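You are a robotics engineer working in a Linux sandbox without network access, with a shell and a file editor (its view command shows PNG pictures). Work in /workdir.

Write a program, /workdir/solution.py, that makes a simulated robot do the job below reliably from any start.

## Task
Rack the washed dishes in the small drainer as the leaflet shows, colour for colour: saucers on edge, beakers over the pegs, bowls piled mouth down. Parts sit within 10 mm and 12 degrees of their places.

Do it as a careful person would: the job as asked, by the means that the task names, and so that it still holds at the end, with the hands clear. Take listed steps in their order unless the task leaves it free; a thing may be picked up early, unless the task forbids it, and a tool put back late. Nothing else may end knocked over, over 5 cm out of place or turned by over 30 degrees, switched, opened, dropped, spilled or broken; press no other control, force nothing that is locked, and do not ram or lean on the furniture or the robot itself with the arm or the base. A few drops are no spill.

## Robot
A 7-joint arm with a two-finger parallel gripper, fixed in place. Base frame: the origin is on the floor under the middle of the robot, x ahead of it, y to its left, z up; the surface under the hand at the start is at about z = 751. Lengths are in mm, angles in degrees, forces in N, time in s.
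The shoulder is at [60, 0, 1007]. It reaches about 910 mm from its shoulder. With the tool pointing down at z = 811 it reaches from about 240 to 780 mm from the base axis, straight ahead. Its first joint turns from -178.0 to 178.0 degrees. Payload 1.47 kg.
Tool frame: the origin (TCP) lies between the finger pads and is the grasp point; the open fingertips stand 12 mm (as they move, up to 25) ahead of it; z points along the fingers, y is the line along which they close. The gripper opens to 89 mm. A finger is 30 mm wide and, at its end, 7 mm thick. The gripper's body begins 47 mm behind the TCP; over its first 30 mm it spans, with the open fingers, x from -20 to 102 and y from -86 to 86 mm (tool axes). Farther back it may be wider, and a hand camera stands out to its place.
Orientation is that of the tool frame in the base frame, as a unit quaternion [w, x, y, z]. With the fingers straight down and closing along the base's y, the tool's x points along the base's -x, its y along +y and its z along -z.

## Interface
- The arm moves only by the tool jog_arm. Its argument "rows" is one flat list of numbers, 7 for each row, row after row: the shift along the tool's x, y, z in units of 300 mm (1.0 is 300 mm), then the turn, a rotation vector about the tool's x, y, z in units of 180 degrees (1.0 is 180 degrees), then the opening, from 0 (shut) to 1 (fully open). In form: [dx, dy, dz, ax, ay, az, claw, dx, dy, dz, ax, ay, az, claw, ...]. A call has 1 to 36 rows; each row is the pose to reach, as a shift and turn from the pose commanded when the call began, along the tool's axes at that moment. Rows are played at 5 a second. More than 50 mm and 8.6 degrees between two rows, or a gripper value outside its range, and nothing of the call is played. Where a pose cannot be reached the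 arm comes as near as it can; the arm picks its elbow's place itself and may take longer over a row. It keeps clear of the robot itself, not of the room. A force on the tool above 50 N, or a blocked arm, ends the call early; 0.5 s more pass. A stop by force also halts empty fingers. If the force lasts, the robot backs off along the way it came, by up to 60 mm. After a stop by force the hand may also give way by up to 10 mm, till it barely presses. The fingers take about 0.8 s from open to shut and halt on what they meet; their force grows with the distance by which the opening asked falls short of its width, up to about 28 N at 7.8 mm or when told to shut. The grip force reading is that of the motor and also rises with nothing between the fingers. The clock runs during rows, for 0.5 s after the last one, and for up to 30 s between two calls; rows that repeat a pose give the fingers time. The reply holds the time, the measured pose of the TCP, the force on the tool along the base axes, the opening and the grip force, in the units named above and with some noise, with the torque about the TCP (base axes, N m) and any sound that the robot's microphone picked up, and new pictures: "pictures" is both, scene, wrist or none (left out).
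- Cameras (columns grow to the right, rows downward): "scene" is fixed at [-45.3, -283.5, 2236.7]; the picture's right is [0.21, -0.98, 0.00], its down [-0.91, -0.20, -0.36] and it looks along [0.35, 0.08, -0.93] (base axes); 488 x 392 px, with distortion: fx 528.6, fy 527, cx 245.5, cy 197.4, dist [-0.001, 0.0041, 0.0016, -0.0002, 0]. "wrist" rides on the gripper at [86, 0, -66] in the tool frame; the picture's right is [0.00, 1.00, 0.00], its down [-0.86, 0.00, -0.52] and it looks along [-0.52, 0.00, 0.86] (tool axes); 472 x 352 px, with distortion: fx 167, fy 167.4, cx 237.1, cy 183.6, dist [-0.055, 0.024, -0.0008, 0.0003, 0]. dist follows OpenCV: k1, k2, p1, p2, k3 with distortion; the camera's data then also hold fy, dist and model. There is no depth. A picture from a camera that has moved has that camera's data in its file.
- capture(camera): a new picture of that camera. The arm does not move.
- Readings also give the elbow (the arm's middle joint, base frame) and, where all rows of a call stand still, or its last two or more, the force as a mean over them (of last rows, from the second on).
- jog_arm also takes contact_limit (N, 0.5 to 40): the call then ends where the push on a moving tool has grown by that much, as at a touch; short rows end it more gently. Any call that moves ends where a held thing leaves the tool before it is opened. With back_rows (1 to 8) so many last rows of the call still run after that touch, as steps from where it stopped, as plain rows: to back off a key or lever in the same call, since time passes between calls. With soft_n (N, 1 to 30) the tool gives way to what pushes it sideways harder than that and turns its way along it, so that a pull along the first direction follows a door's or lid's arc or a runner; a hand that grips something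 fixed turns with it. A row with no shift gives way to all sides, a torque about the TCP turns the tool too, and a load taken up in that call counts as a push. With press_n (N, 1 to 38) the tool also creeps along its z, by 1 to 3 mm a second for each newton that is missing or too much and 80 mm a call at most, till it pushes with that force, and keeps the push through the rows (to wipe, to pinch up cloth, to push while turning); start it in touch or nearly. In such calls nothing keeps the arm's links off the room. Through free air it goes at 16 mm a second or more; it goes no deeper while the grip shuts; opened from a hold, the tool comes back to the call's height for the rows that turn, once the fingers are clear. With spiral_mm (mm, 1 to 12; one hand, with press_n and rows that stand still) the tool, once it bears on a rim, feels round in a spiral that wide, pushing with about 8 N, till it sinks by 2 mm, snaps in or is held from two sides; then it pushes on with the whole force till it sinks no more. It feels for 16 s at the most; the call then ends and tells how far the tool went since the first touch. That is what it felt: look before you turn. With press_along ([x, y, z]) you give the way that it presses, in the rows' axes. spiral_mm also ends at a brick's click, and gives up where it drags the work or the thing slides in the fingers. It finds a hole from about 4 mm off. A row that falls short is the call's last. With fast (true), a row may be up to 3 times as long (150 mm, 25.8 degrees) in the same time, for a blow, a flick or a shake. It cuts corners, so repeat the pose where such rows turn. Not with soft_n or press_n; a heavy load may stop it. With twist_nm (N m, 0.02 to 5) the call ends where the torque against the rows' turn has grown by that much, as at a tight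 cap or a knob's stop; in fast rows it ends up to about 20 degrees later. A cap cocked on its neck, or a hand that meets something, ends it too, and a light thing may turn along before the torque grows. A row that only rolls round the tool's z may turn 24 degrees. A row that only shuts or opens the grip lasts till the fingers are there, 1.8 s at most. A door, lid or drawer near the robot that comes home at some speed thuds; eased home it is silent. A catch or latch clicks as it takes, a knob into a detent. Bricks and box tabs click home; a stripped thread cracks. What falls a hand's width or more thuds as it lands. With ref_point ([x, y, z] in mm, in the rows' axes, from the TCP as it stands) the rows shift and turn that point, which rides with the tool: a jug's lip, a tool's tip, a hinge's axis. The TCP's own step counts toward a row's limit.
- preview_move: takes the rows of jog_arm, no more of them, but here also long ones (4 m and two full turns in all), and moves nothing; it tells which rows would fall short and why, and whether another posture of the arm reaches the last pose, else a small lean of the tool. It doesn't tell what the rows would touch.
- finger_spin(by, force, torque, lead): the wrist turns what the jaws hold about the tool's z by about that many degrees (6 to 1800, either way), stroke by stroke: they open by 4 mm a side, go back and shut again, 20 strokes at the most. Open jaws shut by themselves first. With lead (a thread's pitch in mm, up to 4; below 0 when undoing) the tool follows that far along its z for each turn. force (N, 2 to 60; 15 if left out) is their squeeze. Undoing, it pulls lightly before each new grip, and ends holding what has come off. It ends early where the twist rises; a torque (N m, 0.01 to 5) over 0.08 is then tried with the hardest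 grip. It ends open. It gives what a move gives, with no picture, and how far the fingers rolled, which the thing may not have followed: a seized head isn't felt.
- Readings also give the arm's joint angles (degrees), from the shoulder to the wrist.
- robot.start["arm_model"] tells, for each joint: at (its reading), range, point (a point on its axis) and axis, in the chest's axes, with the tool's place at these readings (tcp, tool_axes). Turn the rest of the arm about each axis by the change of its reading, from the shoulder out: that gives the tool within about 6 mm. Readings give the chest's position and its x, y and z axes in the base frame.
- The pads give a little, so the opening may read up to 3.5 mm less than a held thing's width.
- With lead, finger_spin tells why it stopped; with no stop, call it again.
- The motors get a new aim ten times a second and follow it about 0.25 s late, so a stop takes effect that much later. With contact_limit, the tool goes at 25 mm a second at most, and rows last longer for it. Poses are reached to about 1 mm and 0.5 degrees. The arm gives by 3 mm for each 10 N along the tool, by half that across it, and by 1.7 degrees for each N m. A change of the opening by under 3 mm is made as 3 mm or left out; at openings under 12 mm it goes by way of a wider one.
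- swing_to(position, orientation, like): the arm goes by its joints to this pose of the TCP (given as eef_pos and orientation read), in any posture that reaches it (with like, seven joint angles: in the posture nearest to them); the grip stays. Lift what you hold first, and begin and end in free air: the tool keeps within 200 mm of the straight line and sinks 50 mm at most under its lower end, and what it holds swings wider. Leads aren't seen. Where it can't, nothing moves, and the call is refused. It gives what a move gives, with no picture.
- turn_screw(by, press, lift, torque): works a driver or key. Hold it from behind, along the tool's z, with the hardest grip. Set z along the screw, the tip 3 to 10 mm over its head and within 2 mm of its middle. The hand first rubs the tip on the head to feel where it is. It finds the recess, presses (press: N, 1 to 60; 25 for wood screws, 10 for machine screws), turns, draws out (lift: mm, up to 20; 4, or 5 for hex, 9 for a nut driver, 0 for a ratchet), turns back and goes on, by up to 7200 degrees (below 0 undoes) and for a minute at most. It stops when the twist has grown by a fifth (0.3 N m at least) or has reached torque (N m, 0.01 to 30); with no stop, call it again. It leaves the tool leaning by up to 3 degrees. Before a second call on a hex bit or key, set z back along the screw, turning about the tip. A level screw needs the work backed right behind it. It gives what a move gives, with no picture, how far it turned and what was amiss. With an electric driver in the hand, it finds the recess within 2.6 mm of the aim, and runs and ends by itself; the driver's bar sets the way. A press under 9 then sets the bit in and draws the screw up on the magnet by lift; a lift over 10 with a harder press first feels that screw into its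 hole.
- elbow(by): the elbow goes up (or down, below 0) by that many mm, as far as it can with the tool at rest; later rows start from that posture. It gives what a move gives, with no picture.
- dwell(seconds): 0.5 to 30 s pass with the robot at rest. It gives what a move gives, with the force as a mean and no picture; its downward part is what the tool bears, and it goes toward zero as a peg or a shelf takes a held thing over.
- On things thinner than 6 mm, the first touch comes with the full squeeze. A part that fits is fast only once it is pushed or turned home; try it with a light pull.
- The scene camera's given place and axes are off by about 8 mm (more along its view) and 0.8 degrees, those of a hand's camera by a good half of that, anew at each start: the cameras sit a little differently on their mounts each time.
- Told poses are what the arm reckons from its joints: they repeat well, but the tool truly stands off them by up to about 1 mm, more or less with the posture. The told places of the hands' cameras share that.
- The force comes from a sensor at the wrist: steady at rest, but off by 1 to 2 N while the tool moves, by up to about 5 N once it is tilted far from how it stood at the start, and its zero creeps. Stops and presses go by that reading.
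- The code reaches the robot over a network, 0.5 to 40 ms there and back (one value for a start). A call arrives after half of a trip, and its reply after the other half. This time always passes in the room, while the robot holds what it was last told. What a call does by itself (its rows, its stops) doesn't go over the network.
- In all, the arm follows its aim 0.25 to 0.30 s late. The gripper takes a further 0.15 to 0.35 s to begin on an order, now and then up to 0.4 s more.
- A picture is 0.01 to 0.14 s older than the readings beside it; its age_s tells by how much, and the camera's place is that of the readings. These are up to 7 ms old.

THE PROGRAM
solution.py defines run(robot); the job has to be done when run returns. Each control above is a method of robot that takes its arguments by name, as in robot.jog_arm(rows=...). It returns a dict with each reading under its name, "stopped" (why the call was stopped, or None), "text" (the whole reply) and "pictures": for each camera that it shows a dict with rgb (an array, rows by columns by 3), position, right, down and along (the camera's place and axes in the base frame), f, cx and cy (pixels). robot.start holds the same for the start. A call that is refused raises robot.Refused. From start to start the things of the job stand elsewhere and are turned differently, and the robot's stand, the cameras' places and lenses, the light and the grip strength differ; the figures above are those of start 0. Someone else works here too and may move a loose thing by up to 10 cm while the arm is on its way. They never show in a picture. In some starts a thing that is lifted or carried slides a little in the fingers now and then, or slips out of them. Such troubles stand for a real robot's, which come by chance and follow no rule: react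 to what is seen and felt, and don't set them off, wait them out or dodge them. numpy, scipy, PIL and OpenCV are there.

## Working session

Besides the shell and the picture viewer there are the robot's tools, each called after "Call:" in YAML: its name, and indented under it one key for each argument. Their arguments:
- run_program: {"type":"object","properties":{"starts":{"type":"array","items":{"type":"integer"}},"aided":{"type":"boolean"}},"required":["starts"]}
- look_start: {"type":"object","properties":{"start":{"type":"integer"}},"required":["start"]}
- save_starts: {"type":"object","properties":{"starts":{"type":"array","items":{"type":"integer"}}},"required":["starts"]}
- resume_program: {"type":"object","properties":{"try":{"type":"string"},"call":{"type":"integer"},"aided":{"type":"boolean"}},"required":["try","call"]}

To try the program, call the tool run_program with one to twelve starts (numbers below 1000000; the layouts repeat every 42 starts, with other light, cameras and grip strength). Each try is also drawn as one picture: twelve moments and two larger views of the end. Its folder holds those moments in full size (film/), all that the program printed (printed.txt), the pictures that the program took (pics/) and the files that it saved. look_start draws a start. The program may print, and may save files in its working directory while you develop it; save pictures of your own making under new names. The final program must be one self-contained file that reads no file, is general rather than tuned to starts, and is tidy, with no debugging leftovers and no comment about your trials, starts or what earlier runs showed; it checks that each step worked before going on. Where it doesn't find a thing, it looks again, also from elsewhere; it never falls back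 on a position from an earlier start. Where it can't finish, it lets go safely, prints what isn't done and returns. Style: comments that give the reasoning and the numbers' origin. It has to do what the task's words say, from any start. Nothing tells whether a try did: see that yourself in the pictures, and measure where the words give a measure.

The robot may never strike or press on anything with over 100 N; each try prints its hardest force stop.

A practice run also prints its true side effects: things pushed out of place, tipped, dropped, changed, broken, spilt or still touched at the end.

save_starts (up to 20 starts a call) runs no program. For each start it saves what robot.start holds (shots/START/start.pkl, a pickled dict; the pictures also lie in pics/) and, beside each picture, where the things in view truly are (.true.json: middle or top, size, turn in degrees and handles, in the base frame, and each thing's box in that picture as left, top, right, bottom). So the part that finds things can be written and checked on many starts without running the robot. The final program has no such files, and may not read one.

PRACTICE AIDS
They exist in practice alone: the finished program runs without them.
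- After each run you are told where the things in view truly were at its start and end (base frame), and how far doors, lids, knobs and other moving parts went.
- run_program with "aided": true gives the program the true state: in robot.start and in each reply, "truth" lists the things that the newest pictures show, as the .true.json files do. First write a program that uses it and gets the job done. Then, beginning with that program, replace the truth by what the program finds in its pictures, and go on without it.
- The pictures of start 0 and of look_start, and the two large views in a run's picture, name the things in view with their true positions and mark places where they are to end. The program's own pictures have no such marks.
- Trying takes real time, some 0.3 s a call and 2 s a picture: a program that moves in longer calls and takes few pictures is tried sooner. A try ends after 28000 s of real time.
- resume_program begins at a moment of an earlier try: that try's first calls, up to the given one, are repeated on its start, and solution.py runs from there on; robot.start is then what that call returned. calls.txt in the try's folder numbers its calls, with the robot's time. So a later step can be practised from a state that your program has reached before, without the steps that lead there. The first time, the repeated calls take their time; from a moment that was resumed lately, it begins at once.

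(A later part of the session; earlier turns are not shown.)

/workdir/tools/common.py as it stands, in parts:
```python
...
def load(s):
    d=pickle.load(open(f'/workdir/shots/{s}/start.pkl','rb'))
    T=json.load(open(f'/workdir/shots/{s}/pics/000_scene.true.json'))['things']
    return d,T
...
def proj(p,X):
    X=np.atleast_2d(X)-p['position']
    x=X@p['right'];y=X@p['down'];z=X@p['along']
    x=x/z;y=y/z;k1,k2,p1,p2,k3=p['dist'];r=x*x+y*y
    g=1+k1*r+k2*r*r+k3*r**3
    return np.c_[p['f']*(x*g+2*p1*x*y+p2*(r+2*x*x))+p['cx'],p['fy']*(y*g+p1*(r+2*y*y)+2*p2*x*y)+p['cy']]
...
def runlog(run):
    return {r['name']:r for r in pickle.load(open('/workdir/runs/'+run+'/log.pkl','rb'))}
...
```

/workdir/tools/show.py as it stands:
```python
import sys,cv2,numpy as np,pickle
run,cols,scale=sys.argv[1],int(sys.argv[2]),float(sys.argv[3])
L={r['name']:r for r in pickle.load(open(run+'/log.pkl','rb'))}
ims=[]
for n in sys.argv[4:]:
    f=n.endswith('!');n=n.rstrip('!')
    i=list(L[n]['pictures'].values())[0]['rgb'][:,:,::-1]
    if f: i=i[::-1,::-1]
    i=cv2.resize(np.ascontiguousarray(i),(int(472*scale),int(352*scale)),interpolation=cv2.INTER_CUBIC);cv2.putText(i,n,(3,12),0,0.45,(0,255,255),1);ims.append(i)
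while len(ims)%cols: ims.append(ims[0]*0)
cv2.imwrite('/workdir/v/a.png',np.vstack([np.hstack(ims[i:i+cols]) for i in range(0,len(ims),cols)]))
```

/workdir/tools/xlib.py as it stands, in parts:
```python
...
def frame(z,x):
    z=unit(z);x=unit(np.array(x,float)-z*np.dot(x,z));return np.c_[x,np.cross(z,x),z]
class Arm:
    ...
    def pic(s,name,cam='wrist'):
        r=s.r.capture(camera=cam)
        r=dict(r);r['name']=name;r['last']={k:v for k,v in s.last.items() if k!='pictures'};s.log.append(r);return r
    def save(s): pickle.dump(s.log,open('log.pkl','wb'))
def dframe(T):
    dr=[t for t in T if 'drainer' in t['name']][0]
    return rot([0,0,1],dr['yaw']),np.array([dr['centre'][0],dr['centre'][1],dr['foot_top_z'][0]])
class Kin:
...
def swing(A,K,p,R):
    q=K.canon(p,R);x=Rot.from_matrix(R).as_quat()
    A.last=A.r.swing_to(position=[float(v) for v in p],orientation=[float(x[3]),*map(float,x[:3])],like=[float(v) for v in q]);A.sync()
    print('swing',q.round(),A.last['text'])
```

View /workdir/v/a.png

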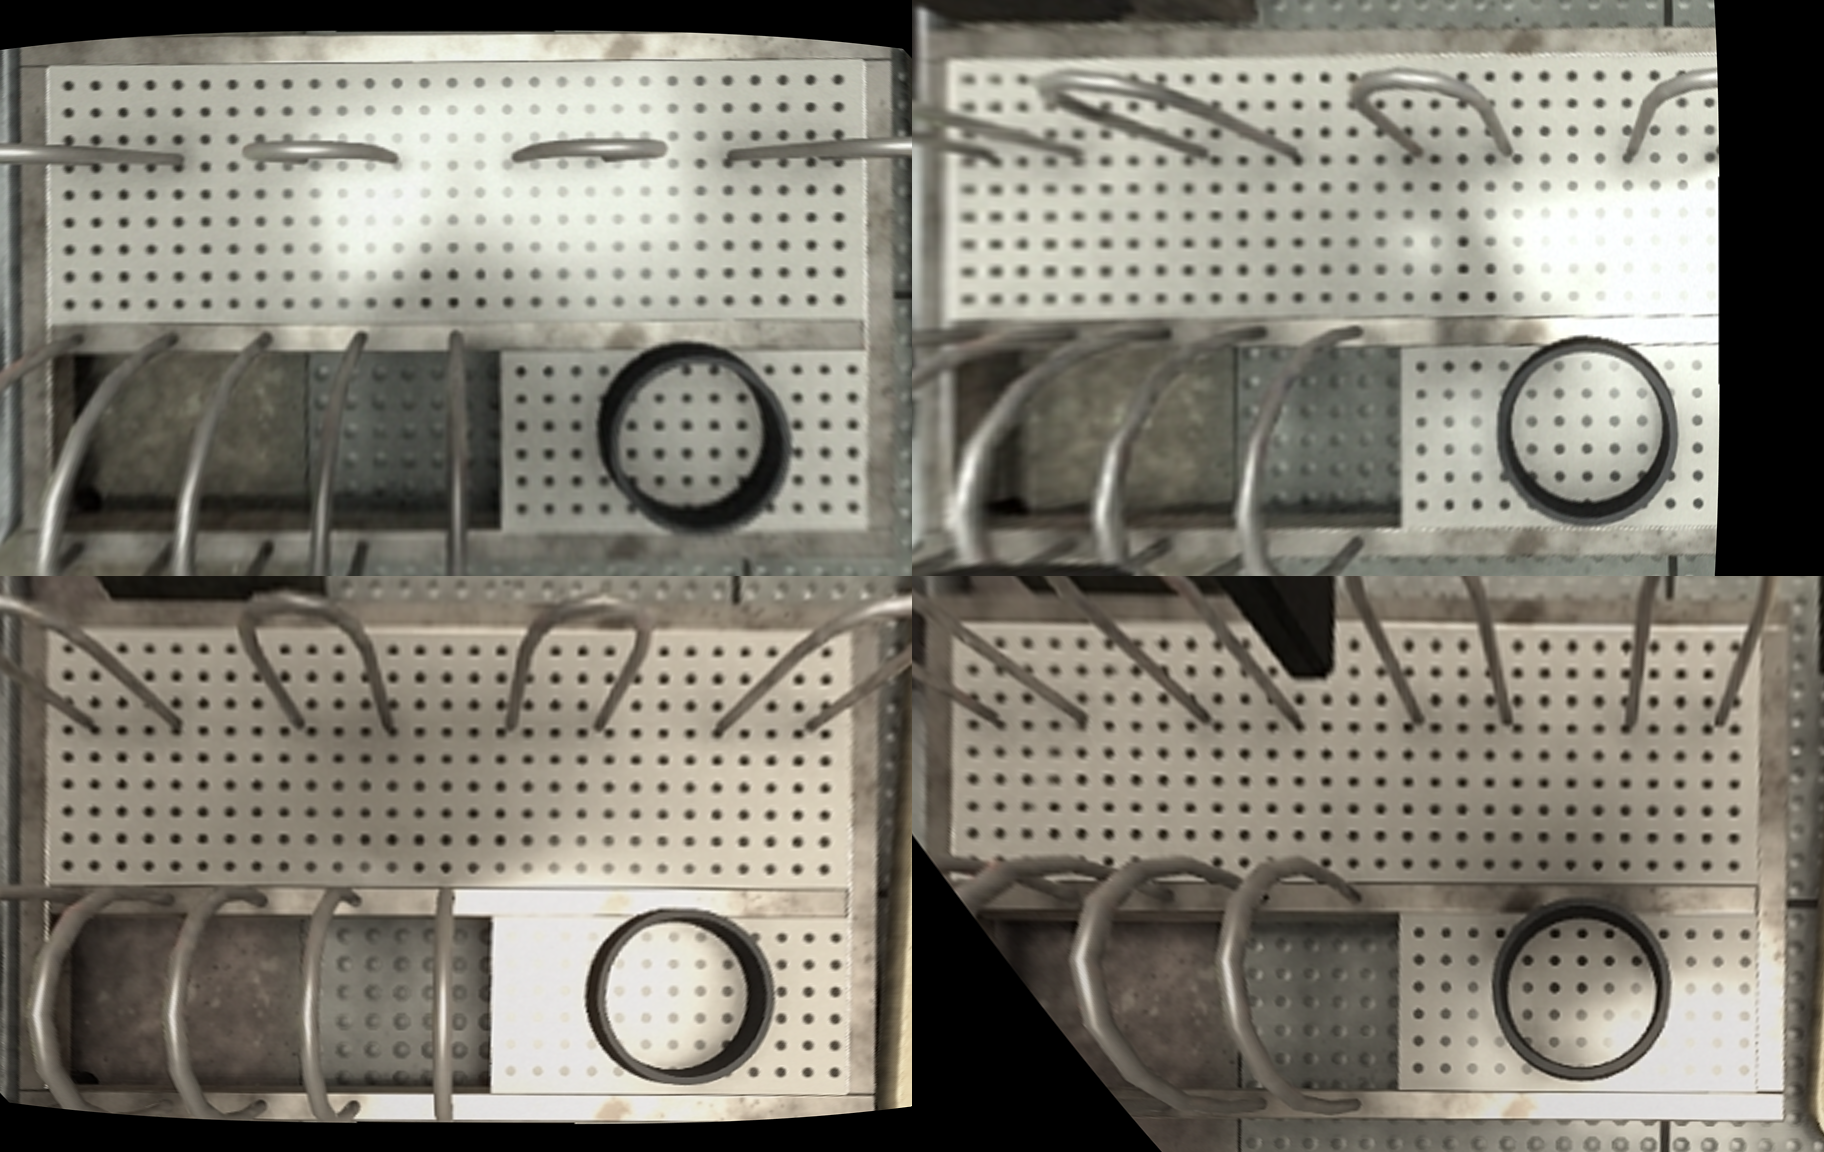

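```bash
cd /workdir; cat > tools/x1.py <<'E'
def run(robot):
    A=Arm(robot);T=robot.start['truth'];K=Kin(robot.start)
    D,o=dframe(T)
    A.log.append(dict(robot.start,name='start'))
    W=lambda *v: D@np.array(v,float)+o
    F=lambda z,x: D@frame(z,x)
    up=F([0,0,-1],[0,1,0])
    def go(n,p,R):
        A.go(p,R,hold=2,show=False);A.pic(n)
    import io,contextlib
    with contextlib.redirect_stdout(io.StringIO()): swing(A,K,W(60,-60,260),up)
    go('d0',W(60,-60,200),up)
    go('d1',W(20,-20,140),F([0,0.4,-1],[0,1,0]))
    go('d2',W(20,0,140),F([0,0,-1],[1,0.3,0]))
    go('d3',W(20,0,140),F([-0.45,0,-1],[0,1,0]))
    go('d4',W(20,0,140),F([0.45,0,-1],[0,1,0]))
    go('d5',W(20,0,140),F([0,0,-1],[-1,0.3,0]))
    go('t0',W(310,-20,220),F([.15,0.3,-1],[.5,1,0]))
    go('t1',W(280,30,130),F([0,0,-1],[.5,1,0]))
    go('t2',W(340,140,140),F([.15,0.3,-1],[.5,1,0]))
    A.go(W(0,0,220),up,show=False)
    go('s0',W(-300,-20,220),F([-.15,0.3,-1],[-.5,1,0]))
    go('s1',W(-400,10,110),F([0,1,-1],[0,1,0]))
    A.pic('sc','scene')
    A.save()
E
cat tools/xlib.py tools/x1.py > solution.py
```

```text
(no output)
```

Call:
run_program:
  starts: [0,3,8,10]
  aided: true

```text
start 0: the program ran to its end; ended at 35 s after 25 calls; force stops 0; side effects: none; picture: runs/007_start0/film.png
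truly, at the start (base frame, mm): small steel drainer middle [364.0, -153.0, 796.0], turned -101.0 degrees; orange saucer middle [402.0, 247.0, 768.0], turned -101.0 degrees; green saucer middle [375.0, 109.0, 768.0], turned -61.0 degrees; orange saucer middle [520.0, 81.0, 768.0], turned -21.0 degrees; green saucer middle [547.0, 219.0, 768.0], turned 19.0 degrees; blue beaker middle [456.0, -431.0, 795.0], turned -102.0 degrees; blue beaker middle [438.0, -517.0, 795.0], turned -77.0 degrees; blue beaker middle [419.0, -603.0, 795.0], turned -52.0 degrees; blue beaker middle [321.0, -582.0, 795.0], turned -27.0 degrees; white dip bowl middle [343.0, -435.0, 779.0], turned -102.0 degrees; red dip bowl middle [242.0, -400.0, 779.0], turned -102.0 degrees; yellow dip bowl middle [219.0, -533.0, 779.0], turned -102.0 degrees; cream tray middle [330.0, -493.0, 758.0], turned -102.0 degrees
truly, at the end (base frame, mm): small steel drainer middle [364.0, -153.0, 796.0], turned -101.0 degrees; orange saucer middle [402.0, 247.0, 768.0], turned -101.0 degrees; green saucer middle [375.0, 109.0, 768.0], turned -61.0 degrees; orange saucer middle [520.0, 81.0, 768.0], turned -21.0 degrees; green saucer middle [547.0, 219.0, 768.0], turned 19.0 degrees; blue beaker middle [456.0, -431.0, 795.0], turned -102.0 degrees; blue beaker middle [438.0, -517.0, 795.0], turned -77.0 degrees; blue beaker middle [419.0, -603.0, 795.0], turned -52.0 degrees; blue beaker middle [321.0, -582.0, 795.0], turned -27.0 degrees; white dip bowl middle [343.0, -435.0, 779.0], turned -102.0 degrees; red dip bowl middle [242.0, -400.0, 779.0], turned -102.0 degrees; yellow dip bowl middle [219.0, -533.0, 779.0], turned -102.0 degrees; grey tray middle [461.0, 164.0, 758.0], turned -101.0 degrees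; sponge middle [554.0, 462.0, 768.0]; fork middle [475.0, 528.0, 762.0], turned -93.0 degrees; pink plate middle [710.0, 370.0, 769.0], turned -101.0 degrees

start 3: the program ran to its end; ended at 33 s after 25 calls; force stops 0; side effects: none; picture: runs/007_start3/film.png
truly, at the start (base frame, mm): small steel drainer middle [375.0, 109.0, 799.0], turned -87.0 degrees; orange saucer middle [313.0, 506.0, 771.0], turned -87.0 degrees; green saucer middle [321.0, 367.0, 771.0], turned -47.0 degrees; orange saucer middle [469.0, 375.0, 771.0], turned -7.0 degrees; green saucer middle [461.0, 515.0, 771.0], turned 33.0 degrees; blue beaker middle [538.0, -129.0, 798.0], turned -87.0 degrees; blue beaker middle [543.0, -217.0, 798.0], turned -62.0 degrees; blue beaker middle [548.0, -305.0, 798.0], turned -37.0 degrees; blue beaker middle [448.0, -310.0, 798.0], turned -12.0 degrees; white dip bowl middle [430.0, -163.0, 782.0], turned -87.0 degrees; red dip bowl middle [324.0, -157.0, 782.0], turned -87.0 degrees; yellow dip bowl middle [337.0, -291.0, 782.0], turned -87.0 degrees; grey tray middle [391.0, 441.0, 761.0], turned -87.0 degrees
truly, at the end (base frame, mm): small steel drainer middle [375.0, 109.0, 799.0], turned -87.0 degrees; orange saucer middle [313.0, 506.0, 771.0], turned -87.0 degrees; green saucer middle [321.0, 367.0, 771.0], turned -47.0 degrees; orange saucer middle [469.0, 375.0, 771.0], turned -7.0 degrees; green saucer middle [461.0, 515.0, 771.0], turned 33.0 degrees; blue beaker middle [538.0, -129.0, 798.0], turned -87.0 degrees; blue beaker middle [543.0, -217.0, 798.0], turned -62.0 degrees; blue beaker middle [548.0, -305.0, 798.0], turned -37.0 degrees; blue beaker middle [448.0, -310.0, 798.0], turned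 -12.0 degrees; white dip bowl middle [430.0, -163.0, 782.0], turned -87.0 degrees; red dip bowl middle [324.0, -157.0, 782.0], turned -87.0 degrees; yellow dip bowl middle [337.0, -291.0, 782.0], turned -87.0 degrees; grey tray middle [391.0, 441.0, 761.0], turned -87.0 degrees; sponge middle [409.0, 752.0, 771.0]; fork middle [316.0, 797.0, 765.0], turned -79.0 degrees; pink plate middle [582.0, 702.0, 772.0], turned -87.0 degrees

start 8: the program ran to its end; ended at 33 s after 25 calls; force stops 0; side effects: none; picture: runs/007_start8/film.png
truly, at the start (base frame, mm): small steel drainer middle [335.0, 405.0, 796.0], turned -33.0 degrees; orange saucer middle [-20.0, 593.0, 768.0], turned -33.0 degrees; green saucer middle [97.0, 516.0, 768.0], turned 7.0 degrees; orange saucer middle [178.0, 639.0, 768.0], turned 47.0 degrees; green saucer middle [61.0, 716.0, 768.0], turned 87.0 degrees; blue beaker middle [613.0, 384.0, 794.0], turned -33.0 degrees; blue beaker middle [687.0, 336.0, 794.0], turned -8.0 degrees; blue beaker middle [761.0, 288.0, 794.0], turned 17.0 degrees; blue beaker middle [706.0, 204.0, 794.0], turned 42.0 degrees; white dip bowl middle [577.0, 277.0, 778.0], turned -33.0 degrees; red dip bowl middle [509.0, 195.0, 778.0], turned -33.0 degrees; yellow dip bowl middle [624.0, 127.0, 778.0], turned -33.0 degrees; grey tray middle [79.0, 616.0, 758.0], turned -33.0 degrees
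truly, at the end (base frame, mm): small steel drainer middle [335.0, 405.0, 796.0], turned -33.0 degrees; orange saucer middle [-20.0, 593.0, 768.0], turned -33.0 degrees; green saucer middle [97.0, 516.0, 768.0], turned 7.0 degrees; orange saucer middle [178.0, 639.0, 768.0], turned 47.0 degrees; green saucer middle [61.0, 716.0, 768.0], turned 87.0 degrees; blue beaker middle [613.0, 384.0, 794.0], turned -33.0 degrees; blue beaker middle [687.0, 336.0, 794.0], turned -8.0 degrees; blue beaker middle [761.0, 288.0, 794.0], turned 17.0 degrees; blue beaker middle [706.0, 204.0, 794.0], turned 42.0 degrees; white dip bowl middle [577.0, 277.0, 778.0], turned -33.0 degrees; red dip bowl middle [509.0, 195.0, 778.0], turned -33.0 degrees; yellow dip bowl middle [624.0, 127.0, 778.0], turned -33.0 degrees; grey tray middle [79.0, 616.0, 758.0], turned -33.0 degrees; sponge middle [-161.0, 816.0, 768.0]; fork middle [-252.0, 768.0, 762.0], turned -25.0 degrees; fork middle [-293.0, 723.0, 762.0], turned -38.0 degrees

start 10: the program ran to its end; ended at 33 s after 25 calls; force stops 0; side effects: none; picture: runs/007_start10/film.png
truly, at the start (base frame, mm): small steel drainer middle [462.0, 260.0, 800.0], turned -60.0 degrees; orange saucer middle [227.0, 585.0, 772.0], turned -60.0 degrees; green saucer middle [297.0, 465.0, 772.0], turned -20.0 degrees; orange saucer middle [425.0, 539.0, 772.0], turned 20.0 degrees; green saucer middle [354.0, 660.0, 772.0], turned 60.0 degrees; blue beaker middle [728.0, 107.0, 798.0], turned -62.0 degrees; blue beaker middle [769.0, 29.0, 798.0], turned -37.0 degrees; blue beaker middle [811.0, -49.0, 798.0], turned -12.0 degrees; blue beaker middle [722.0, -96.0, 798.0], turned 13.0 degrees; white dip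 bowl middle [644.0, 31.0, 782.0], turned -62.0 degrees; red dip bowl middle [545.0, -8.0, 782.0], turned -62.0 degrees; yellow dip bowl middle [613.0, -124.0, 782.0], turned -62.0 degrees; grey tray middle [326.0, 562.0, 761.0], turned -60.0 degrees
truly, at the end (base frame, mm): small steel drainer middle [462.0, 260.0, 800.0], turned -60.0 degrees; orange saucer middle [227.0, 585.0, 772.0], turned -60.0 degrees; green saucer middle [297.0, 465.0, 772.0], turned -20.0 degrees; orange saucer middle [425.0, 539.0, 772.0], turned 20.0 degrees; green saucer middle [354.0, 660.0, 772.0], turned 60.0 degrees; blue beaker middle [728.0, 107.0, 798.0], turned -62.0 degrees; blue beaker middle [769.0, 29.0, 798.0], turned -37.0 degrees; blue beaker middle [811.0, -49.0, 798.0], turned -12.0 degrees; blue beaker middle [722.0, -96.0, 798.0], turned 13.0 degrees; white dip bowl middle [644.0, 31.0, 782.0], turned -62.0 degrees; red dip bowl middle [545.0, -8.0, 782.0], turned -62.0 degrees; yellow dip bowl middle [613.0, -124.0, 782.0], turned -62.0 degrees; grey tray middle [326.0, 562.0, 761.0], turned -60.0 degrees; sponge middle [200.0, 848.0, 771.0]; fork middle [97.0, 845.0, 766.0], turned -52.0 degrees; pink plate middle [377.0, 882.0, 772.0], turned -60.0 degrees
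```

```bash
cd /workdir; python3 tools/show.py runs/007_start0 4 1 d0 d1 d2 d3 t0 t1 t2 s1; cp v/a.png v/b.png; python3 tools/show.py runs/007_start8 4 1 d0 d1 d2 d4 t0 t1 s0 s1; python3 -c "
import cv2,numpy as np
cv2.imwrite('v/a.png',np.vstack([cv2.imread('v/b.png'),cv2.imread('v/a.png')]))"
```

```text
(no output)
```

View /workdir/v/a.png

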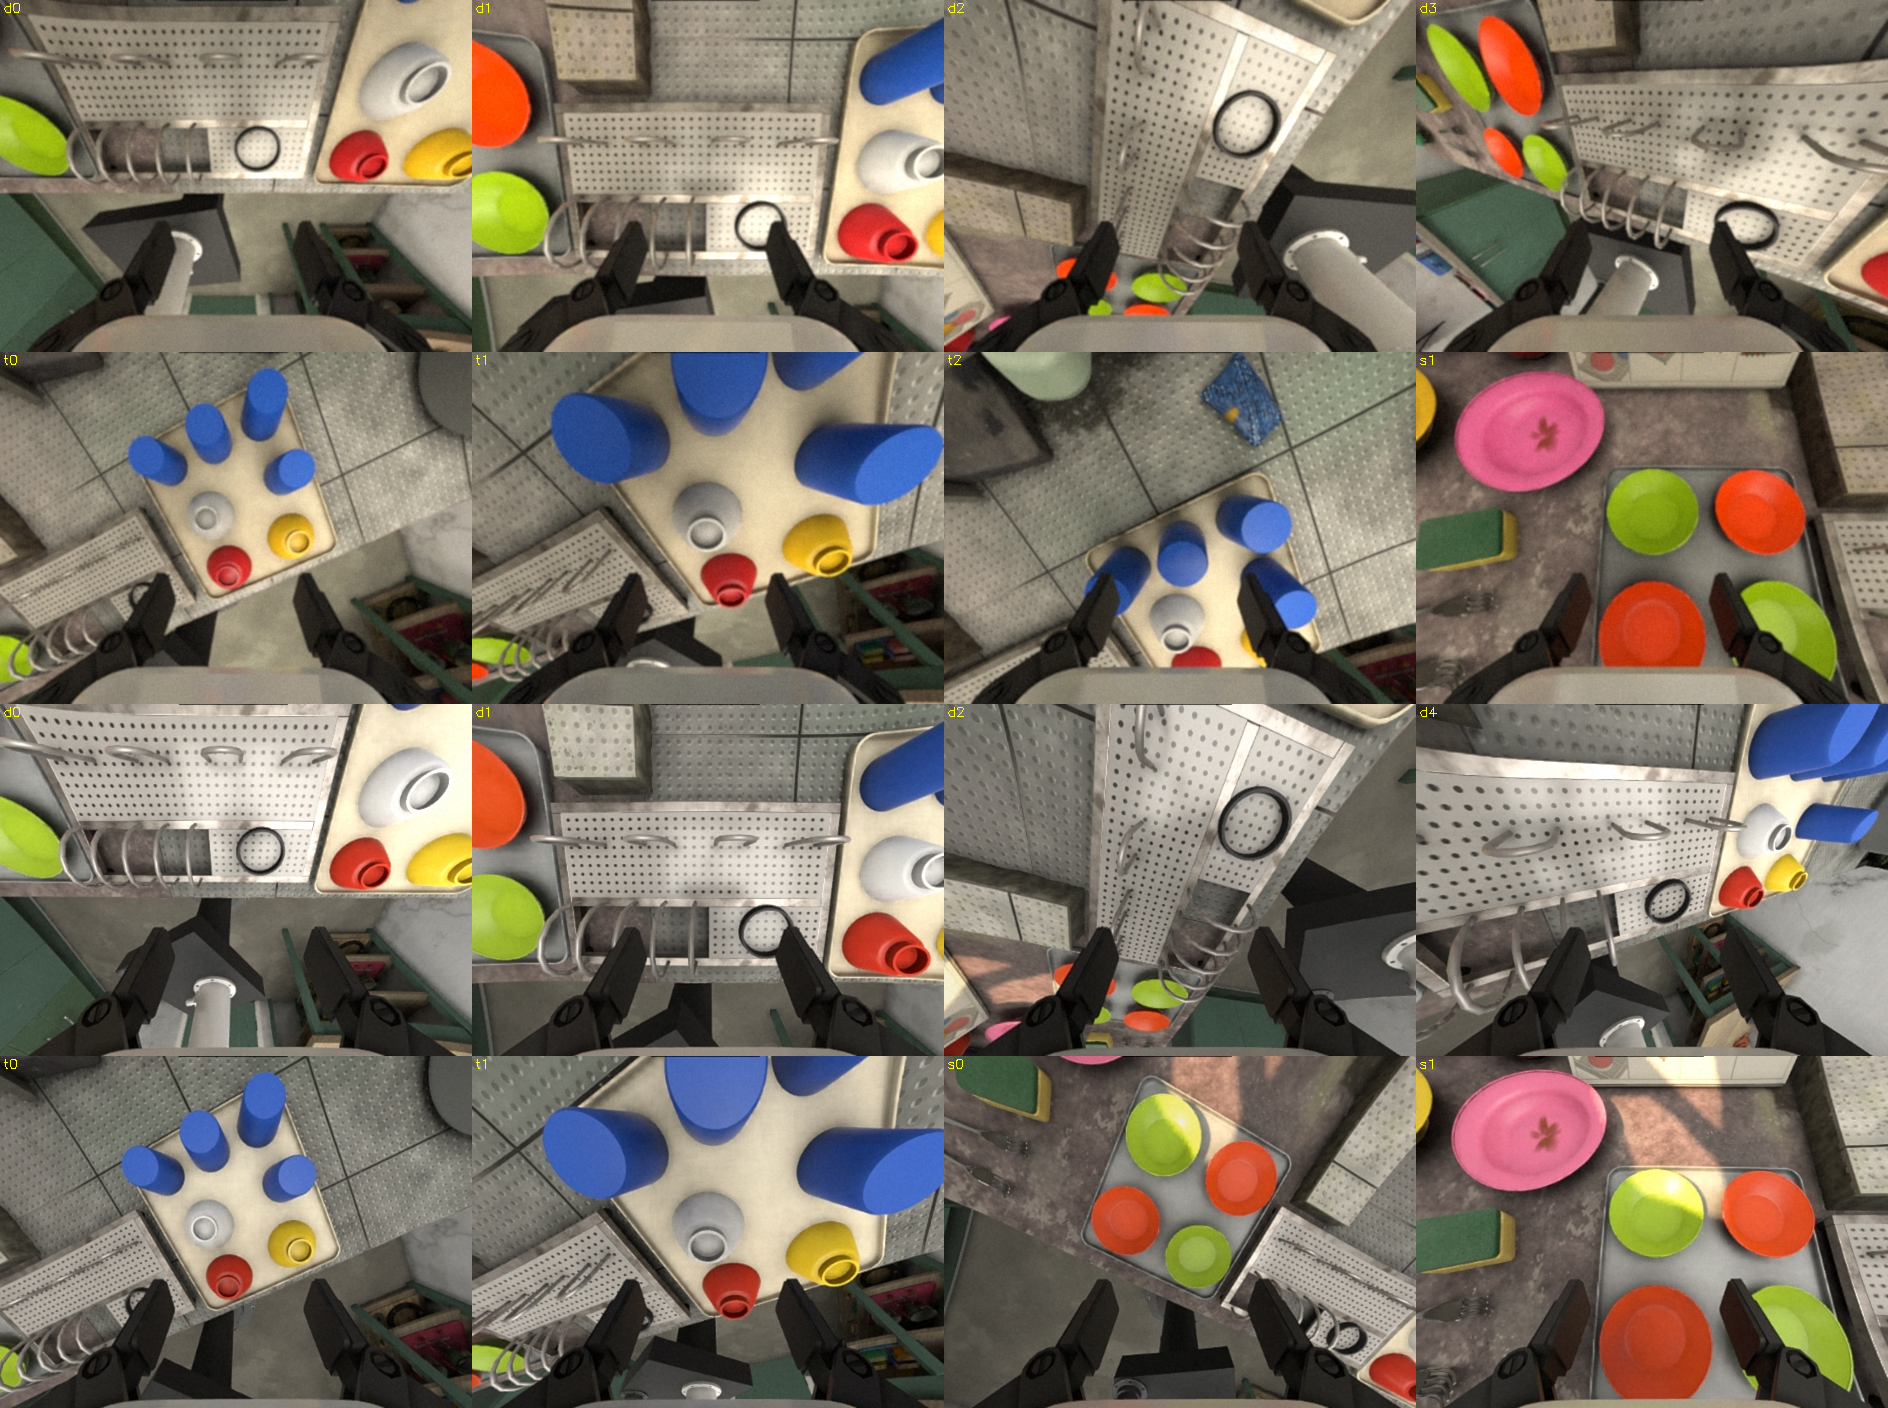

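```bash
cd /workdir; mkdir -p src; cat > src/p0_head.py <<'E'
"""Rack the washed dishes in the small drainer, as the leaflet shows."""
import cv2
import numpy as np
from scipy import ndimage
from scipy.optimize import least_squares
from scipy.spatial import cKDTree
from scipy.spatial.transform import Rotation

X, Y, Z = np.eye(3)

HOLE_PITCH = 11.0
HOLES = np.array(
    [(-154 + HOLE_PITCH * i, -1.5 + HOLE_PITCH * j, 0) for i in range(29) for j in range(9)]
    + [(26 + HOLE_PITCH * i, -85 + HOLE_PITCH * j, 0) for i in range(13) for j in range(6)])
RING = np.array([92.0, -54.0, 0.0])
RING_RADIUS = 33.0
PLATE_HEIGHT = 28.0


def unit(v):
    return np.asarray(v, float) / max(np.linalg.norm(v), 1e-9)


def turn(axis, degrees):
    return Rotation.from_rotvec(unit(axis) * np.radians(degrees)).as_matrix()


def level(degrees):
    """The level unit vector with this heading."""
    return np.array([np.cos(np.radians(degrees)), np.sin(np.radians(degrees)), 0.0])


def heading(v):
    return np.degrees(np.arctan2(v[1], v[0]))


class Pose:
    """A frame: its origin p and its axes, the columns of R."""

    def __init__(self, p, R):
        self.p, self.R = np.array(p, float), np.array(R, float)

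    def out(self, points):
        return np.asarray(points, float) @ self.R.T + self.p

    def into(self, points):
        return (np.asarray(points, float) - self.p) @ self.R

    def shifted(self, by):
        return Pose(self.p + by, self.R)
E
cat > src/p1_view.py <<'E'


# ---------------------------------------------------------------- cameras

class View:
    """A picture with its camera.

    mount corrects the camera's told place: a shift (mm) and a rotation
    vector (radians), both in the camera's own axes.
    """

    def __init__(self, picture, mount=np.zeros(6)):
        self.rgb = np.asarray(picture["rgb"], np.float32)
        self.focal = np.array([picture["f"], picture.get("fy", picture["f"])])
        self.centre = np.array([picture["cx"], picture["cy"]])
        self.dist = np.array(picture.get("dist", np.zeros(5)), float)
        self.told = Pose(picture["position"], np.column_stack(
            [picture["right"], picture["down"], picture["along"]]))
        self.remount(mount)

    def remount(self, mount):
        self.eye = Pose(self.told.out(mount[:3]),
                        self.told.R @ Rotation.from_rotvec(mount[3:]).as_matrix())

    def project(self, points):
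        """Pixels of base-frame points; what is behind the camera lands far outside."""
        local = self.eye.into(points)
        depth = np.maximum(local[..., 2], 1e-3)
        x, y = (np.clip(local[..., k] / depth, -4, 4) for k in (0, 1))
        k1, k2, p1, p2, k3 = self.dist
        r2 = np.minimum(x * x + y * y, 4)  # the lens model holds only to the corners
        radial = 1 + r2 * (k1 + r2 * (k2 + r2 * k3))
        bent = np.stack([x * radial + 2 * p1 * x * y + p2 * (r2 + 2 * x * x),
                         y * radial + p1 * (r2 + 2 * y * y) + 2 * p2 * x * y], -1)
        return bent * self.focal + self.centre

    def rays(self, pixels):
        """Unit lines of sight through pixels, in the base frame."""
        bent = (np.asarray(pixels, float).reshape(-1, 1, 2) - self.centre) / self.focal
        flat = cv2.undistortPointsIter(bent, np.eye(3), self.dist, None, None,
                                       (cv2.TERM_CRITERIA_COUNT, 30, 0)).reshape(-1, 2)
        rays = np.column_stack([flat, np.ones(len(flat))]) @ self.eye.R.T
        return rays / np.linalg.norm(rays, axis=1, keepdims=True)

    def inside(self, pixels, margin=2):
        size = np.array(self.rgb.shape[1::-1])
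        return np.all((pixels >= margin) & (pixels <= size - 1 - margin), axis=-1)

    def plan(self, middle, half, step):
        """A level square grid round middle: its points, and their pixels."""
        ticks = np.arange(-half, half + step / 2, step)
        points = middle + ticks[None, :, None] * X + ticks[:, None, None] * Y
        return points, self.project(points)


def sample(image, pixels):
    """The image at a two-dimensional array of pixels."""
    return cv2.remap(image, pixels.astype(np.float32), None, cv2.INTER_LINEAR,
                     borderMode=cv2.BORDER_REPLICATE)


def blur(image, sigma):
    return cv2.GaussianBlur(image, (0, 0), sigma)


def log_grey(view):
    """Brightness on a scale on which contrasts don't depend on the light."""
    return np.log(view.rgb.mean(axis=2) + 10)


# ---------------------------------------------------------------- seeing the drainer

def find_rings(view, height):
    """(contrast, place) of what looks like the drainer's dark ring, best first."""
    step = 3.0
    points, pixels = view.plan(np.array([200.0, 0.0, height]), 750, step)
    grey = sample(log_grey(view), pixels)
    contrasts = []
    for angle in range(0, 360, 20):
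        def at(radius):
            by = np.round(level(angle) * radius / step).astype(int)
            return np.roll(grey, (-by[1], -by[0]), (0, 1))
        wall = np.minimum.reduce([at(RING_RADIUS + d) for d in (-3, 0, 3)])
        contrasts.append(np.minimum(at(RING_RADIUS - 12), at(RING_RADIUS + 12)) - wall)
    # Three quarters of the way round have to be dark; a finger may hide the rest.
    score = np.sort(contrasts, axis=0)[4] * view.inside(pixels)
    peaks = (score == ndimage.maximum_filter(score, 15)) & (score > 0.12)
    return sorted(zip(score[peaks], points[peaks]), key=lambda ring: -ring[0])


def find_holes(view, middle):
    """Small dark spots on the level of middle: places, pixels and contrasts."""
    points, pixels = view.plan(middle, 310, 1.0)
    grey = sample(log_grey(view), pixels)
    smooth = blur(grey, 1.2)
    # A hole is darker than all eight of its sides; a wire or an edge is not.
    sides = [np.roll(smooth, by, (0, 1)) for by in
             ((5, 0), (-5, 0), (0, 5), (0, -5), (4, 4), (4, -4), (-4, 4), (-4, -4))]
    contrast = np.minimum.reduce(sides) - smooth
    spot = blur(grey, 3.5) - blur(grey, 1.6)
    peaks = (spot == ndimage.maximum_filter(spot, 7)) & (contrast > 0.04) & view.inside(pixels, 5)
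    rows, cols = (index + 6 for index in np.nonzero(peaks[6:-6, 6:-6]))
    places = points[rows, cols]
    for k, (dr, dc) in enumerate(((0, 1), (1, 0))):  # the top of a parabola through the peak
        before, peak, after = (spot[rows + n * dr, cols + n * dc] for n in (-1, 0, 1))
        places[:, k] += 0.5 * (after - before) / np.maximum(2 * peak - before - after, 1e-6)
    return places, view.project(places), contrast[rows, cols]


def match_holes(view, middle):
    """Lay the drainer's hole pattern on the picture, whichever way it is turned.

    Returns the drainer's pose, the matched holes of the pattern and their
    pixels, or None.
    """
    places, pixels, contrast = find_holes(view, middle)
    if len(places) < 40:
        return None
    # Neighbouring holes give the rows' direction, and by their spacing the
    # plate's height. The counter's dimples are faint and so count for little.
    a, b = cKDTree(places).query_pairs(HOLE_PITCH * 1.2, output_type="ndarray").T
    links = places[a] - places[b]
    lengths = np.linalg.norm(links, axis=1)
    weights = np.minimum(np.minimum(contrast[a], contrast[b]), 0.3) ** 2
    weights *= lengths > HOLE_PITCH * 0.8
    phases = np.exp(4j * np.arctan2(links[:, 1], links[:, 0]))
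    weights *= np.real(phases * np.conj(unit_phase(weights @ phases))) > 0.8
    if np.count_nonzero(weights) < 30:
        return None
    yaw = np.degrees(np.angle(weights @ phases)) / 4
    order = np.argsort(lengths)
    pitch = lengths[order][np.searchsorted(np.cumsum(weights[order]), weights.sum() / 2)]

    best_votes, pose, scaled = 0, None, None
    strength = np.repeat(np.minimum(contrast, 0.15), len(HOLES))
    for stretch in (0.99, 1.0, 1.01):
        spots = view.eye.p + (places - view.eye.p) * stretch * HOLE_PITCH / pitch
        for quarter in range(4):
            # Every pairing of a spot with a hole votes for a place of the drainer.
            guess = Pose([*middle[:2], spots[0, 2]], turn(Z, yaw + 90 * quarter))
            shifts = (guess.into(spots)[:, None] - HOLES).reshape(-1, 3)
            votes, edges, _ = np.histogram2d(shifts[:, 0], shifts[:, 1], 400,
                                             [[-200, 200]] * 2, weights=strength)
            votes = blur(votes, 1.3)
            if votes.max() > best_votes:
                i, j = np.unravel_index(votes.argmax(), votes.shape)
                best_votes, scaled = votes.max(), spots
                pose = Pose(guess.out([edges[i] + 0.5, edges[j] + 0.5, 0]), guess.R)
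    if pose is None:
        return None
    local = pose.into(scaled)[:, :2]
    pattern = cKDTree(HOLES[:, :2])
    for within in (2.5, 2.0, 1.2):  # an affine fit takes up what the camera's tilt is off
        gaps, nearest = pattern.query(local)
        good = gaps < within
        if good.sum() < 40:
            return None
        terms = np.column_stack([local, np.ones(len(local))])
        local = terms @ np.linalg.lstsq(terms[good], HOLES[nearest[good], :2], rcond=None)[0]
    return pose, HOLES[nearest[good]], pixels[good]


def unit_phase(value):
    return value / max(abs(value), 1e-12)


def calibrate(sightings, guess):
    """The drainer's pose and the hand camera's mount that explain all sightings.

    Returns both, and the median miss in pixels.
    """
    def unpack(v):
        return Pose(guess.p + v[:3], turn(Z, v[3]) @ guess.R), np.r_[v[4:7], np.radians(v[7:])]

    def misses(v):
        pose, mount = unpack(v)
        parts = []
        for view, holes, pixels in sightings:
            view.remount(mount)
            parts.append((view.project(pose.out(holes)) - pixels).ravel())
        # The mount is known to be off by about 5 mm and half a degree.
        return np.concatenate(parts + [v[4:7] / 5, v[7:] / 0.5])

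    fit = least_squares(misses, np.zeros(10), loss="soft_l1", f_scale=0.7)
    return (*unpack(fit.x), np.median(np.abs(misses(fit.x))))
E
cat > tools/cal.py <<'E'
import sys,time
from common import *
exec(open('/workdir/src/p0_head.py').read()+open('/workdir/src/p1_view.py').read())
sets=[('005_start11',11,'d0 d1 d2 d3 d4 d5')]+[(f'007_start{s}',s,'d0 d1 d2 d3 d4 d5') for s in (0,3,8,10)]
ALL=[]
for run,s,ns in sets:
    L=runlog(run);d,T=load(s);R,t=dframe(T);D=Pose(t,R)
    S=[]
    for n in ns.split():
        v=View(pic(L[n]));t0=time.time();m=match_holes(v,D.out([92,-54,28]))
        if m is None: print(s,n,None);continue
        print(s,n,len(m[1]),D.into(m[0].p).round(1),round(heading(R.T@m[0].R[:,0]),1),end=' | ')
        S.append((v,m[1],m[2]))
    pose,mount,e=calibrate(S,m[0])
    print('\n =>',D.into(pose.p).round(1),round(heading(R.T@pose.R[:,0]),2),mount[:3].round(1),np.degrees(mount[3:]).round(2),e,time.time()-t0)
    # free the pattern
    def f(x):
        P=Pose(pose.p+x[:3],turn(Z,x[3])@pose.R);out=[]
        for v,h,px in S:
            v.remount(mount+np.r_[x[4:7],np.radians(x[7:10])]);h=h.copy();sm=h[:,1]<-20
            h[sm]+=x[10:13];h[:,0]*=1+x[13]/100;h[:,1]*=1+x[14]/100
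            out.append((v.project(P.out(h))-px).ravel())
        return np.concatenate(out+[x[4:7]/20])
    r=least_squares(f,np.zeros(15),loss='soft_l1',f_scale=.5);print('   free',r.x.round(2),np.median(abs(r.fun)))
E
python3 tools/cal.py
cat > tools/ring.py <<'E'
import sys,time
from common import *
exec(open('/workdir/src/p0_head.py').read()+open('/workdir/src/p1_view.py').read())
for s in range(30):
    d,T=load(s);R,t=dframe(T);D=Pose(t,R)
    print(s,*[c+str([(round(float(a),2),int(np.linalg.norm((D.into(b)-RING)[:2]))) for a,b in find_rings(View(d['pictures'][c]),784)[:3]]) for c in ('scene','wrist')],end='; ')
E
python3 tools/ring.py
```

```text
11 d0 277 [-0.9 -2.2 27.7] 0.4 | 11 d1 288 [-0.8 -2.1 27.4] 0.4 | 11 d2 241 [-0.8 -2.1 28.3] 0.4 | 11 d3 265 [-0.8 -2.  27.4] 0.3 | 11 d4 233 [-13.8  -2.   27.3] 0.3 | 11 d5 223 [-0.8 -1.  27.7] 0.3 | 
 => [-6.3  3.3  4.9] 0.19 [ -4.3 -16.7  16.8] [-0.05 -0.3   0.13] 0.23947552585352128 0.38330698013305664
   free [-8.000e-02  2.000e-01 -3.092e+01 -6.000e-02 -5.000e-02 -1.621e+01
  2.704e+01 -2.000e-02 -1.000e-02 -1.000e-02  6.700e-01  7.400e-01
  2.700e-01 -4.300e-01 -4.000e-01] 0.20195311622130419
0 d0 283 [-3.7 -7.9 17.5] 0.2 | 0 d1 269 [-3.7 -4.9 15.4] 0.2 | 0 d2 263 [-8.7  0.1 18.1] 0.2 | 0 d3 251 [-5.7 -7.  19.8] 0.3 | 0 d4 239 [-0.7 -7.8 17. ] 0.2 | 0 d5 234 [ 5.3 -4.9 17.9] 0.3 | 
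 => [-0.8 -0.4 24.5] 0.16 [ 3.2 -1.9 -8.9] [ 0.19 -0.11  0.13] 0.1269830584961653 0.23951458930969238
   free [ 0.1   0.15 -0.2  -0.1   0.29 -0.27 -0.27 -0.05 -0.07  0.    1.04  0.49
 -0.19  0.21  0.09] 0.09045892926638999
3 d0 255 [ 1.   3.8 15.5] 0.4 | 3 d1 229 [ 1.2  7.  18.1] 0.3 | 3 d2 234 [ 4.2 -1.1 16.5] 0.4 | 3 d3 247 [-2.8  4.  16.6] 0.3 | 3 d4 228 [ 4.1  3.9 17.5] 0.4 | 3 d5 184 [-5.9  2.9 17.1] 0.4 | 
 => [-1.4 -0.6 24.4] 0.32 [-0.9  7.7 -4.1] [-0.08 -0.39  0.02] 0.16080172983951968 0.6596770286560059
   free [ 0.07  0.22 -0.25 -0.11  0.33 -0.31 -0.33 -0.06 -0.08 -0.    0.99  0.49
 -0.22  0.27  0.11] 0.08736696475972394
8 d0 283 [-0.2 -0.  27.4] -0.3 | 8 d1 272 [-0.3 -1.1 27.5] -0.2 | 8 d2 265 [-0.3 -0.1 27.4] -0.3 | 8 d3 267 [ 0.7 -0.2 27.1] -0.2 | 8 d4 245 [-2.2 -0.  27.3] -0.3 | 8 d5 227 [-1.3 -0.2 27.6] -0.2 | 
 => [-0.7 -0.1 24.3] -0.26 [-0.6 -0.7  3.1] [0.25 0.04 0.15] 0.14423085964604354 0.30025553703308105
   free [-0.13  0.16 -0.29 -0.11  0.29 -0.28 -0.3  -0.05 -0.07  0.    0.92  0.59
 -0.1   0.29  0.15] 0.07571909131235088
10 d0 249 [ 1.3 -7.  23.7] 0.3 | 10 d1 232 [ 1.4 -6.7 22.4] 0.2 | 10 d2 221 [-4.8 -4.1 25.9] 0.3 | 10 d3 228 [ 1.9 -5.6 25.4] 0.7 | 10 d4 219 [ 0.5 -5.4 26.9] -0.0 | 10 d5 181 [ 5.  -1.4 26.7] 0.6 | 
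 => [-0.5 -1.  24.2] 0.39 [ 0.6 -1.6 -1. ] [ 0.97 -0.58 -0.12] 0.11833080958767539 0.27736878395080566
   free [-0.01  0.12  0.21 -0.09  0.32  0.13  0.21  0.03 -0.09 -0.    0.97  0.5
 -0.1  -0.15 -0.28] 0.07414514795567584
0 scene[] wrist[(0.55, 8)]; 1 scene[(0.85, 12), (0.2, 226), (0.16, 223)] wrist[(0.88, 3), (0.12, 204)]; 2 scene[(0.74, 8)] wrist[(0.91, 10), (0.14, 178), (0.13, 70)]; 3 scene[(0.69, 22), (0.31, 149)] wrist[(0.82, 15)]; 4 scene[(1.13, 14)] wrist[(1.02, 6), (0.14, 73), (0.13, 181)]; 5 scene[(0.68, 3)] wrist[(1.01, 2), (0.15, 38), (0.14, 152)]; 6 scene[] wrist[(0.93, 2), (0.17, 62)]; 7 scene[(0.66, 25)] wrist[(1.1, 10), (0.19, 83), (0.16, 172)]; 8 scene[(0.71, 12), (0.12, 164)] wrist[(1.17, 0), (0.12, 59)]; 9 scene[(0.86, 36), (0.18, 583), (0.15, 149)] wrist[(0.92, 3)]; 10 scene[(1.02, 10), (0.15, 496)] wrist[(0.77, 10)]; 11 scene[(0.16, 444)] wrist[(1.22, 4), (0.15, 86), (0.15, 103)]; 12 scene[(0.69, 12), (0.17, 78), (0.17, 87)] wrist[(1.04, 20)]; 13 scene[(0.71, 28), (0.12, 164)] wrist[(0.76, 7)]; 14 scene[(0.21, 15), (0.13, 165)] wrist[(1.15, 6), (0.25, 98), (0.19, 201)]; 15 scene[(0.67, 16)] wrist[(0.94, 7), (0.17, 175)]; 16 scene[(0.57, 18), (0.32, 166)] wrist[(0.97, 7)]; 17 scene[(0.19, 189), (0.13, 515), (0.13, 220)] wrist[(0.88, 9), (0.17, 124), (0.15, 111)]; 18 scene[(1.05, 20), (0.12, 160)] wrist[(0.19, 5)]; 19 scene[(0.18, 499), (0.16, 545), (0.13, 243)] wrist[(0.78, 5), (0.16, 165)]; 20 scene[(0.59, 4), (0.18, 216), (0.17, 188)] wrist[]; 21 scene[(0.75, 29)] wrist[(1.0, 4), (0.14, 200), (0.14, 59)]; 22 scene[(0.74, 16)] wrist[(0.13, 221), (0.12, 173)]; 23 scene[(0.67, 6), (0.13, 135)] wrist[(0.59, 6)]; 24 scene[] wrist[(0.56, 13)]; 25 scene[(0.6, 20)] wrist[(1.21, 11), (0.19, 71), (0.16, 71)]; 26 scene[(0.13, 473)] wrist[(1.06, 5), (0.23, 114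), (0.18, 80)]; 27 scene[(0.76, 19)] wrist[(0.91, 19), (0.17, 73), (0.13, 126)]; 28 scene[(0.63, 5), (0.32, 176)] wrist[(1.03, 28)]; 29 scene[(0.12, 494)] wrist[(1.31, 9), (0.15, 53)]; 
```

```bash
cd /workdir; python3 - <<'E'
s=open('src/p1_view.py').read()
a=s.index("    best_votes, pose, scaled = 0, None, None");b=s.index("    local = pose.into(scaled)")
s=s[:a]+'''    candidates = []
    strength = np.repeat(np.minimum(contrast, 0.15), len(HOLES))
    for stretch in (0.99, 1.0, 1.01):
        spots = view.eye.p + (places - view.eye.p) * stretch * HOLE_PITCH / pitch
        for quarter in range(4):
            # Every pairing of a spot with a hole votes for a place of the drainer.
            guess = Pose([*middle[:2], spots[0, 2]], turn(Z, yaw + 90 * quarter))
            shifts = (guess.into(spots)[:, None] - HOLES).reshape(-1, 3)
            votes, edges, _ = np.histogram2d(shifts[:, 0], shifts[:, 1], 400,
                                             [[-200, 200]] * 2, weights=strength)
            votes = blur(votes, 1.3)
            peaks = (votes == ndimage.maximum_filter(votes, 7)) & (votes > 0.85 * votes.max())
            for i, j in zip(*np.nonzero(peaks)):
                # One row off, the pattern fits nearly as well; the ring settles that.
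                pose = Pose(guess.out([edges[i] + 0.5, edges[j] + 0.5, 0]), guess.R)
                candidates.append((votes[i, j] * (1 + 0.3 * ring_seen(view, pose)), pose, spots))
    if not candidates:
        return None
    _, pose, scaled = max(candidates, key=lambda candidate: candidate[0])
'''+s[b:]
s=s.replace('''def find_holes(''','''def ring_seen(view, drainer):
    """The share of the ring that shows dark where this pose of the drainer puts it."""
    spokes = np.array([level(angle) for angle in range(0, 360, 15)])
    radii = RING_RADIUS + np.array([-12, 0, 12])
    points = drainer.out(RING + 4 * Z + radii[:, None, None] * spokes)
    inner, wall, outer = sample(view.rgb, view.project(points)).mean(axis=2)
    return np.mean(wall < 0.7 * np.minimum(inner, outer))


def find_holes(''')
open('src/p1_view.py','w').write(s)
s=open('src/p0_head.py').read()
s=s.replace("(26 + HOLE_PITCH * i, -85 +","(26.2 + HOLE_PITCH * i, -84.9 +").replace("(-154 + HOLE_PITCH * i, -1.5 +","(-154.8 + HOLE_PITCH * i, -1.9 +").replace("PLATE_HEIGHT = 28.0","PLATE_HEIGHT = 24.0")
open('src/p0_head.py','w').write(s)
E
cat > tools/cal.py <<'E'
import sys,time
from common import *
exec(open('/workdir/src/p0_head.py').read()+open('/workdir/src/p1_view.py').read())
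sets=[('005_start11',11,'d0 d1 d2 d3 d4 d5 sa1 tr3')]+[(f'007_start{s}',s,'d0 d1 d2 d3 d4 d5') for s in (0,3,8,10)]
C={}
for run,s,ns in sets:
    L=runlog(run);d,T=load(s);R,t=dframe(T);D=Pose(t,R)
    S=[]
    for n in ns.split():
        v=View(pic(L[n]));t0=time.time();m=match_holes(v,D.out([92,-54,28]))
        if m is None or len(m[1])<100: continue
        S.append((v,m[1],m[2]));g=m[0]
    pose,mount,e=calibrate(S,g)
    print(s,len(S),'=>',D.into(pose.p).round(1),round(heading(R.T@pose.R[:,0]),2),mount[:3].round(1),np.degrees(mount[3:]).round(2),round(e,3))
    C[s]=(pose.p,pose.R,mount)
pickle.dump(C,open('/workdir/v/cal.pkl','wb'))
s=8;L=runlog('007_start8');P=Pose(*C[s][:2]);ims=[]
def hoop(c,u,w,h):
    r=w/2;a=np.linspace(0,np.pi,12)
    return np.array([c+u*r]+[c+u*r*np.cos(t)+Z*(h-r+r*np.sin(t)) for t in a]+[c-u*r])
for n in ('d0','d2','d4','d5'):
    v=View(pic(L[n]),C[s][2]);im=cv2.resize(v.rgb.astype(np.uint8)[:250,:,::-1],None,fx=2,fy=2,interpolation=cv2.INTER_CUBIC)
    G=[hoop(np.array([x,-57,0]),Y,82,62) for x in range(-152,1,38)]+[hoop(np.array([x,56,0]),X,36,56) for x in (-129,-43,43,129)]
    G+=[np.array([[-175,-106,0],[175,-106,0],[175,106,0],[-175,106,0],[-175,-106,0]]),np.array([[-163,-94,0],[18,-94,0],[18,-22,0],[-163,-22,0],[-163,-94,0]]),np.array([RING+35*level(a)+10*Z for a in range(0,361,15)])]
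    for g in G: cv2.polylines(im,[np.int32((v.project(P.out(g))*2+.5)*16)],False,(0,0,255),1,cv2.LINE_AA,4)
    ims.append(im)
cv2.imwrite('/workdir/v/a.png',np.vstack([np.hstack(ims[:2]),np.hstack(ims[2:])]))
E
python3 tools/cal.py
```

```text
11 7 => [-0.9 -0.9 31.6] 0.12 [ 0.3  1.  -3.7] [-0.1  -0.31  0.13] 0.108
0 6 => [-0.1 -0.  24.5] 0.08 [ 3.4 -2.  -9. ] [ 0.17 -0.15  0.13] 0.097
3 6 => [-0.7 -0.1 24.4] 0.22 [-0.6  7.5 -4.1] [-0.11 -0.45  0.03] 0.099
8 6 => [-0.   0.3 24.2] -0.37 [-0.4 -0.8  3. ] [ 0.23 -0.02  0.16] 0.092
10 6 => [ 0.2 -0.5 24.1] 0.3 [ 0.8 -1.6 -1. ] [ 0.96 -0.66 -0.12] 0.077
```

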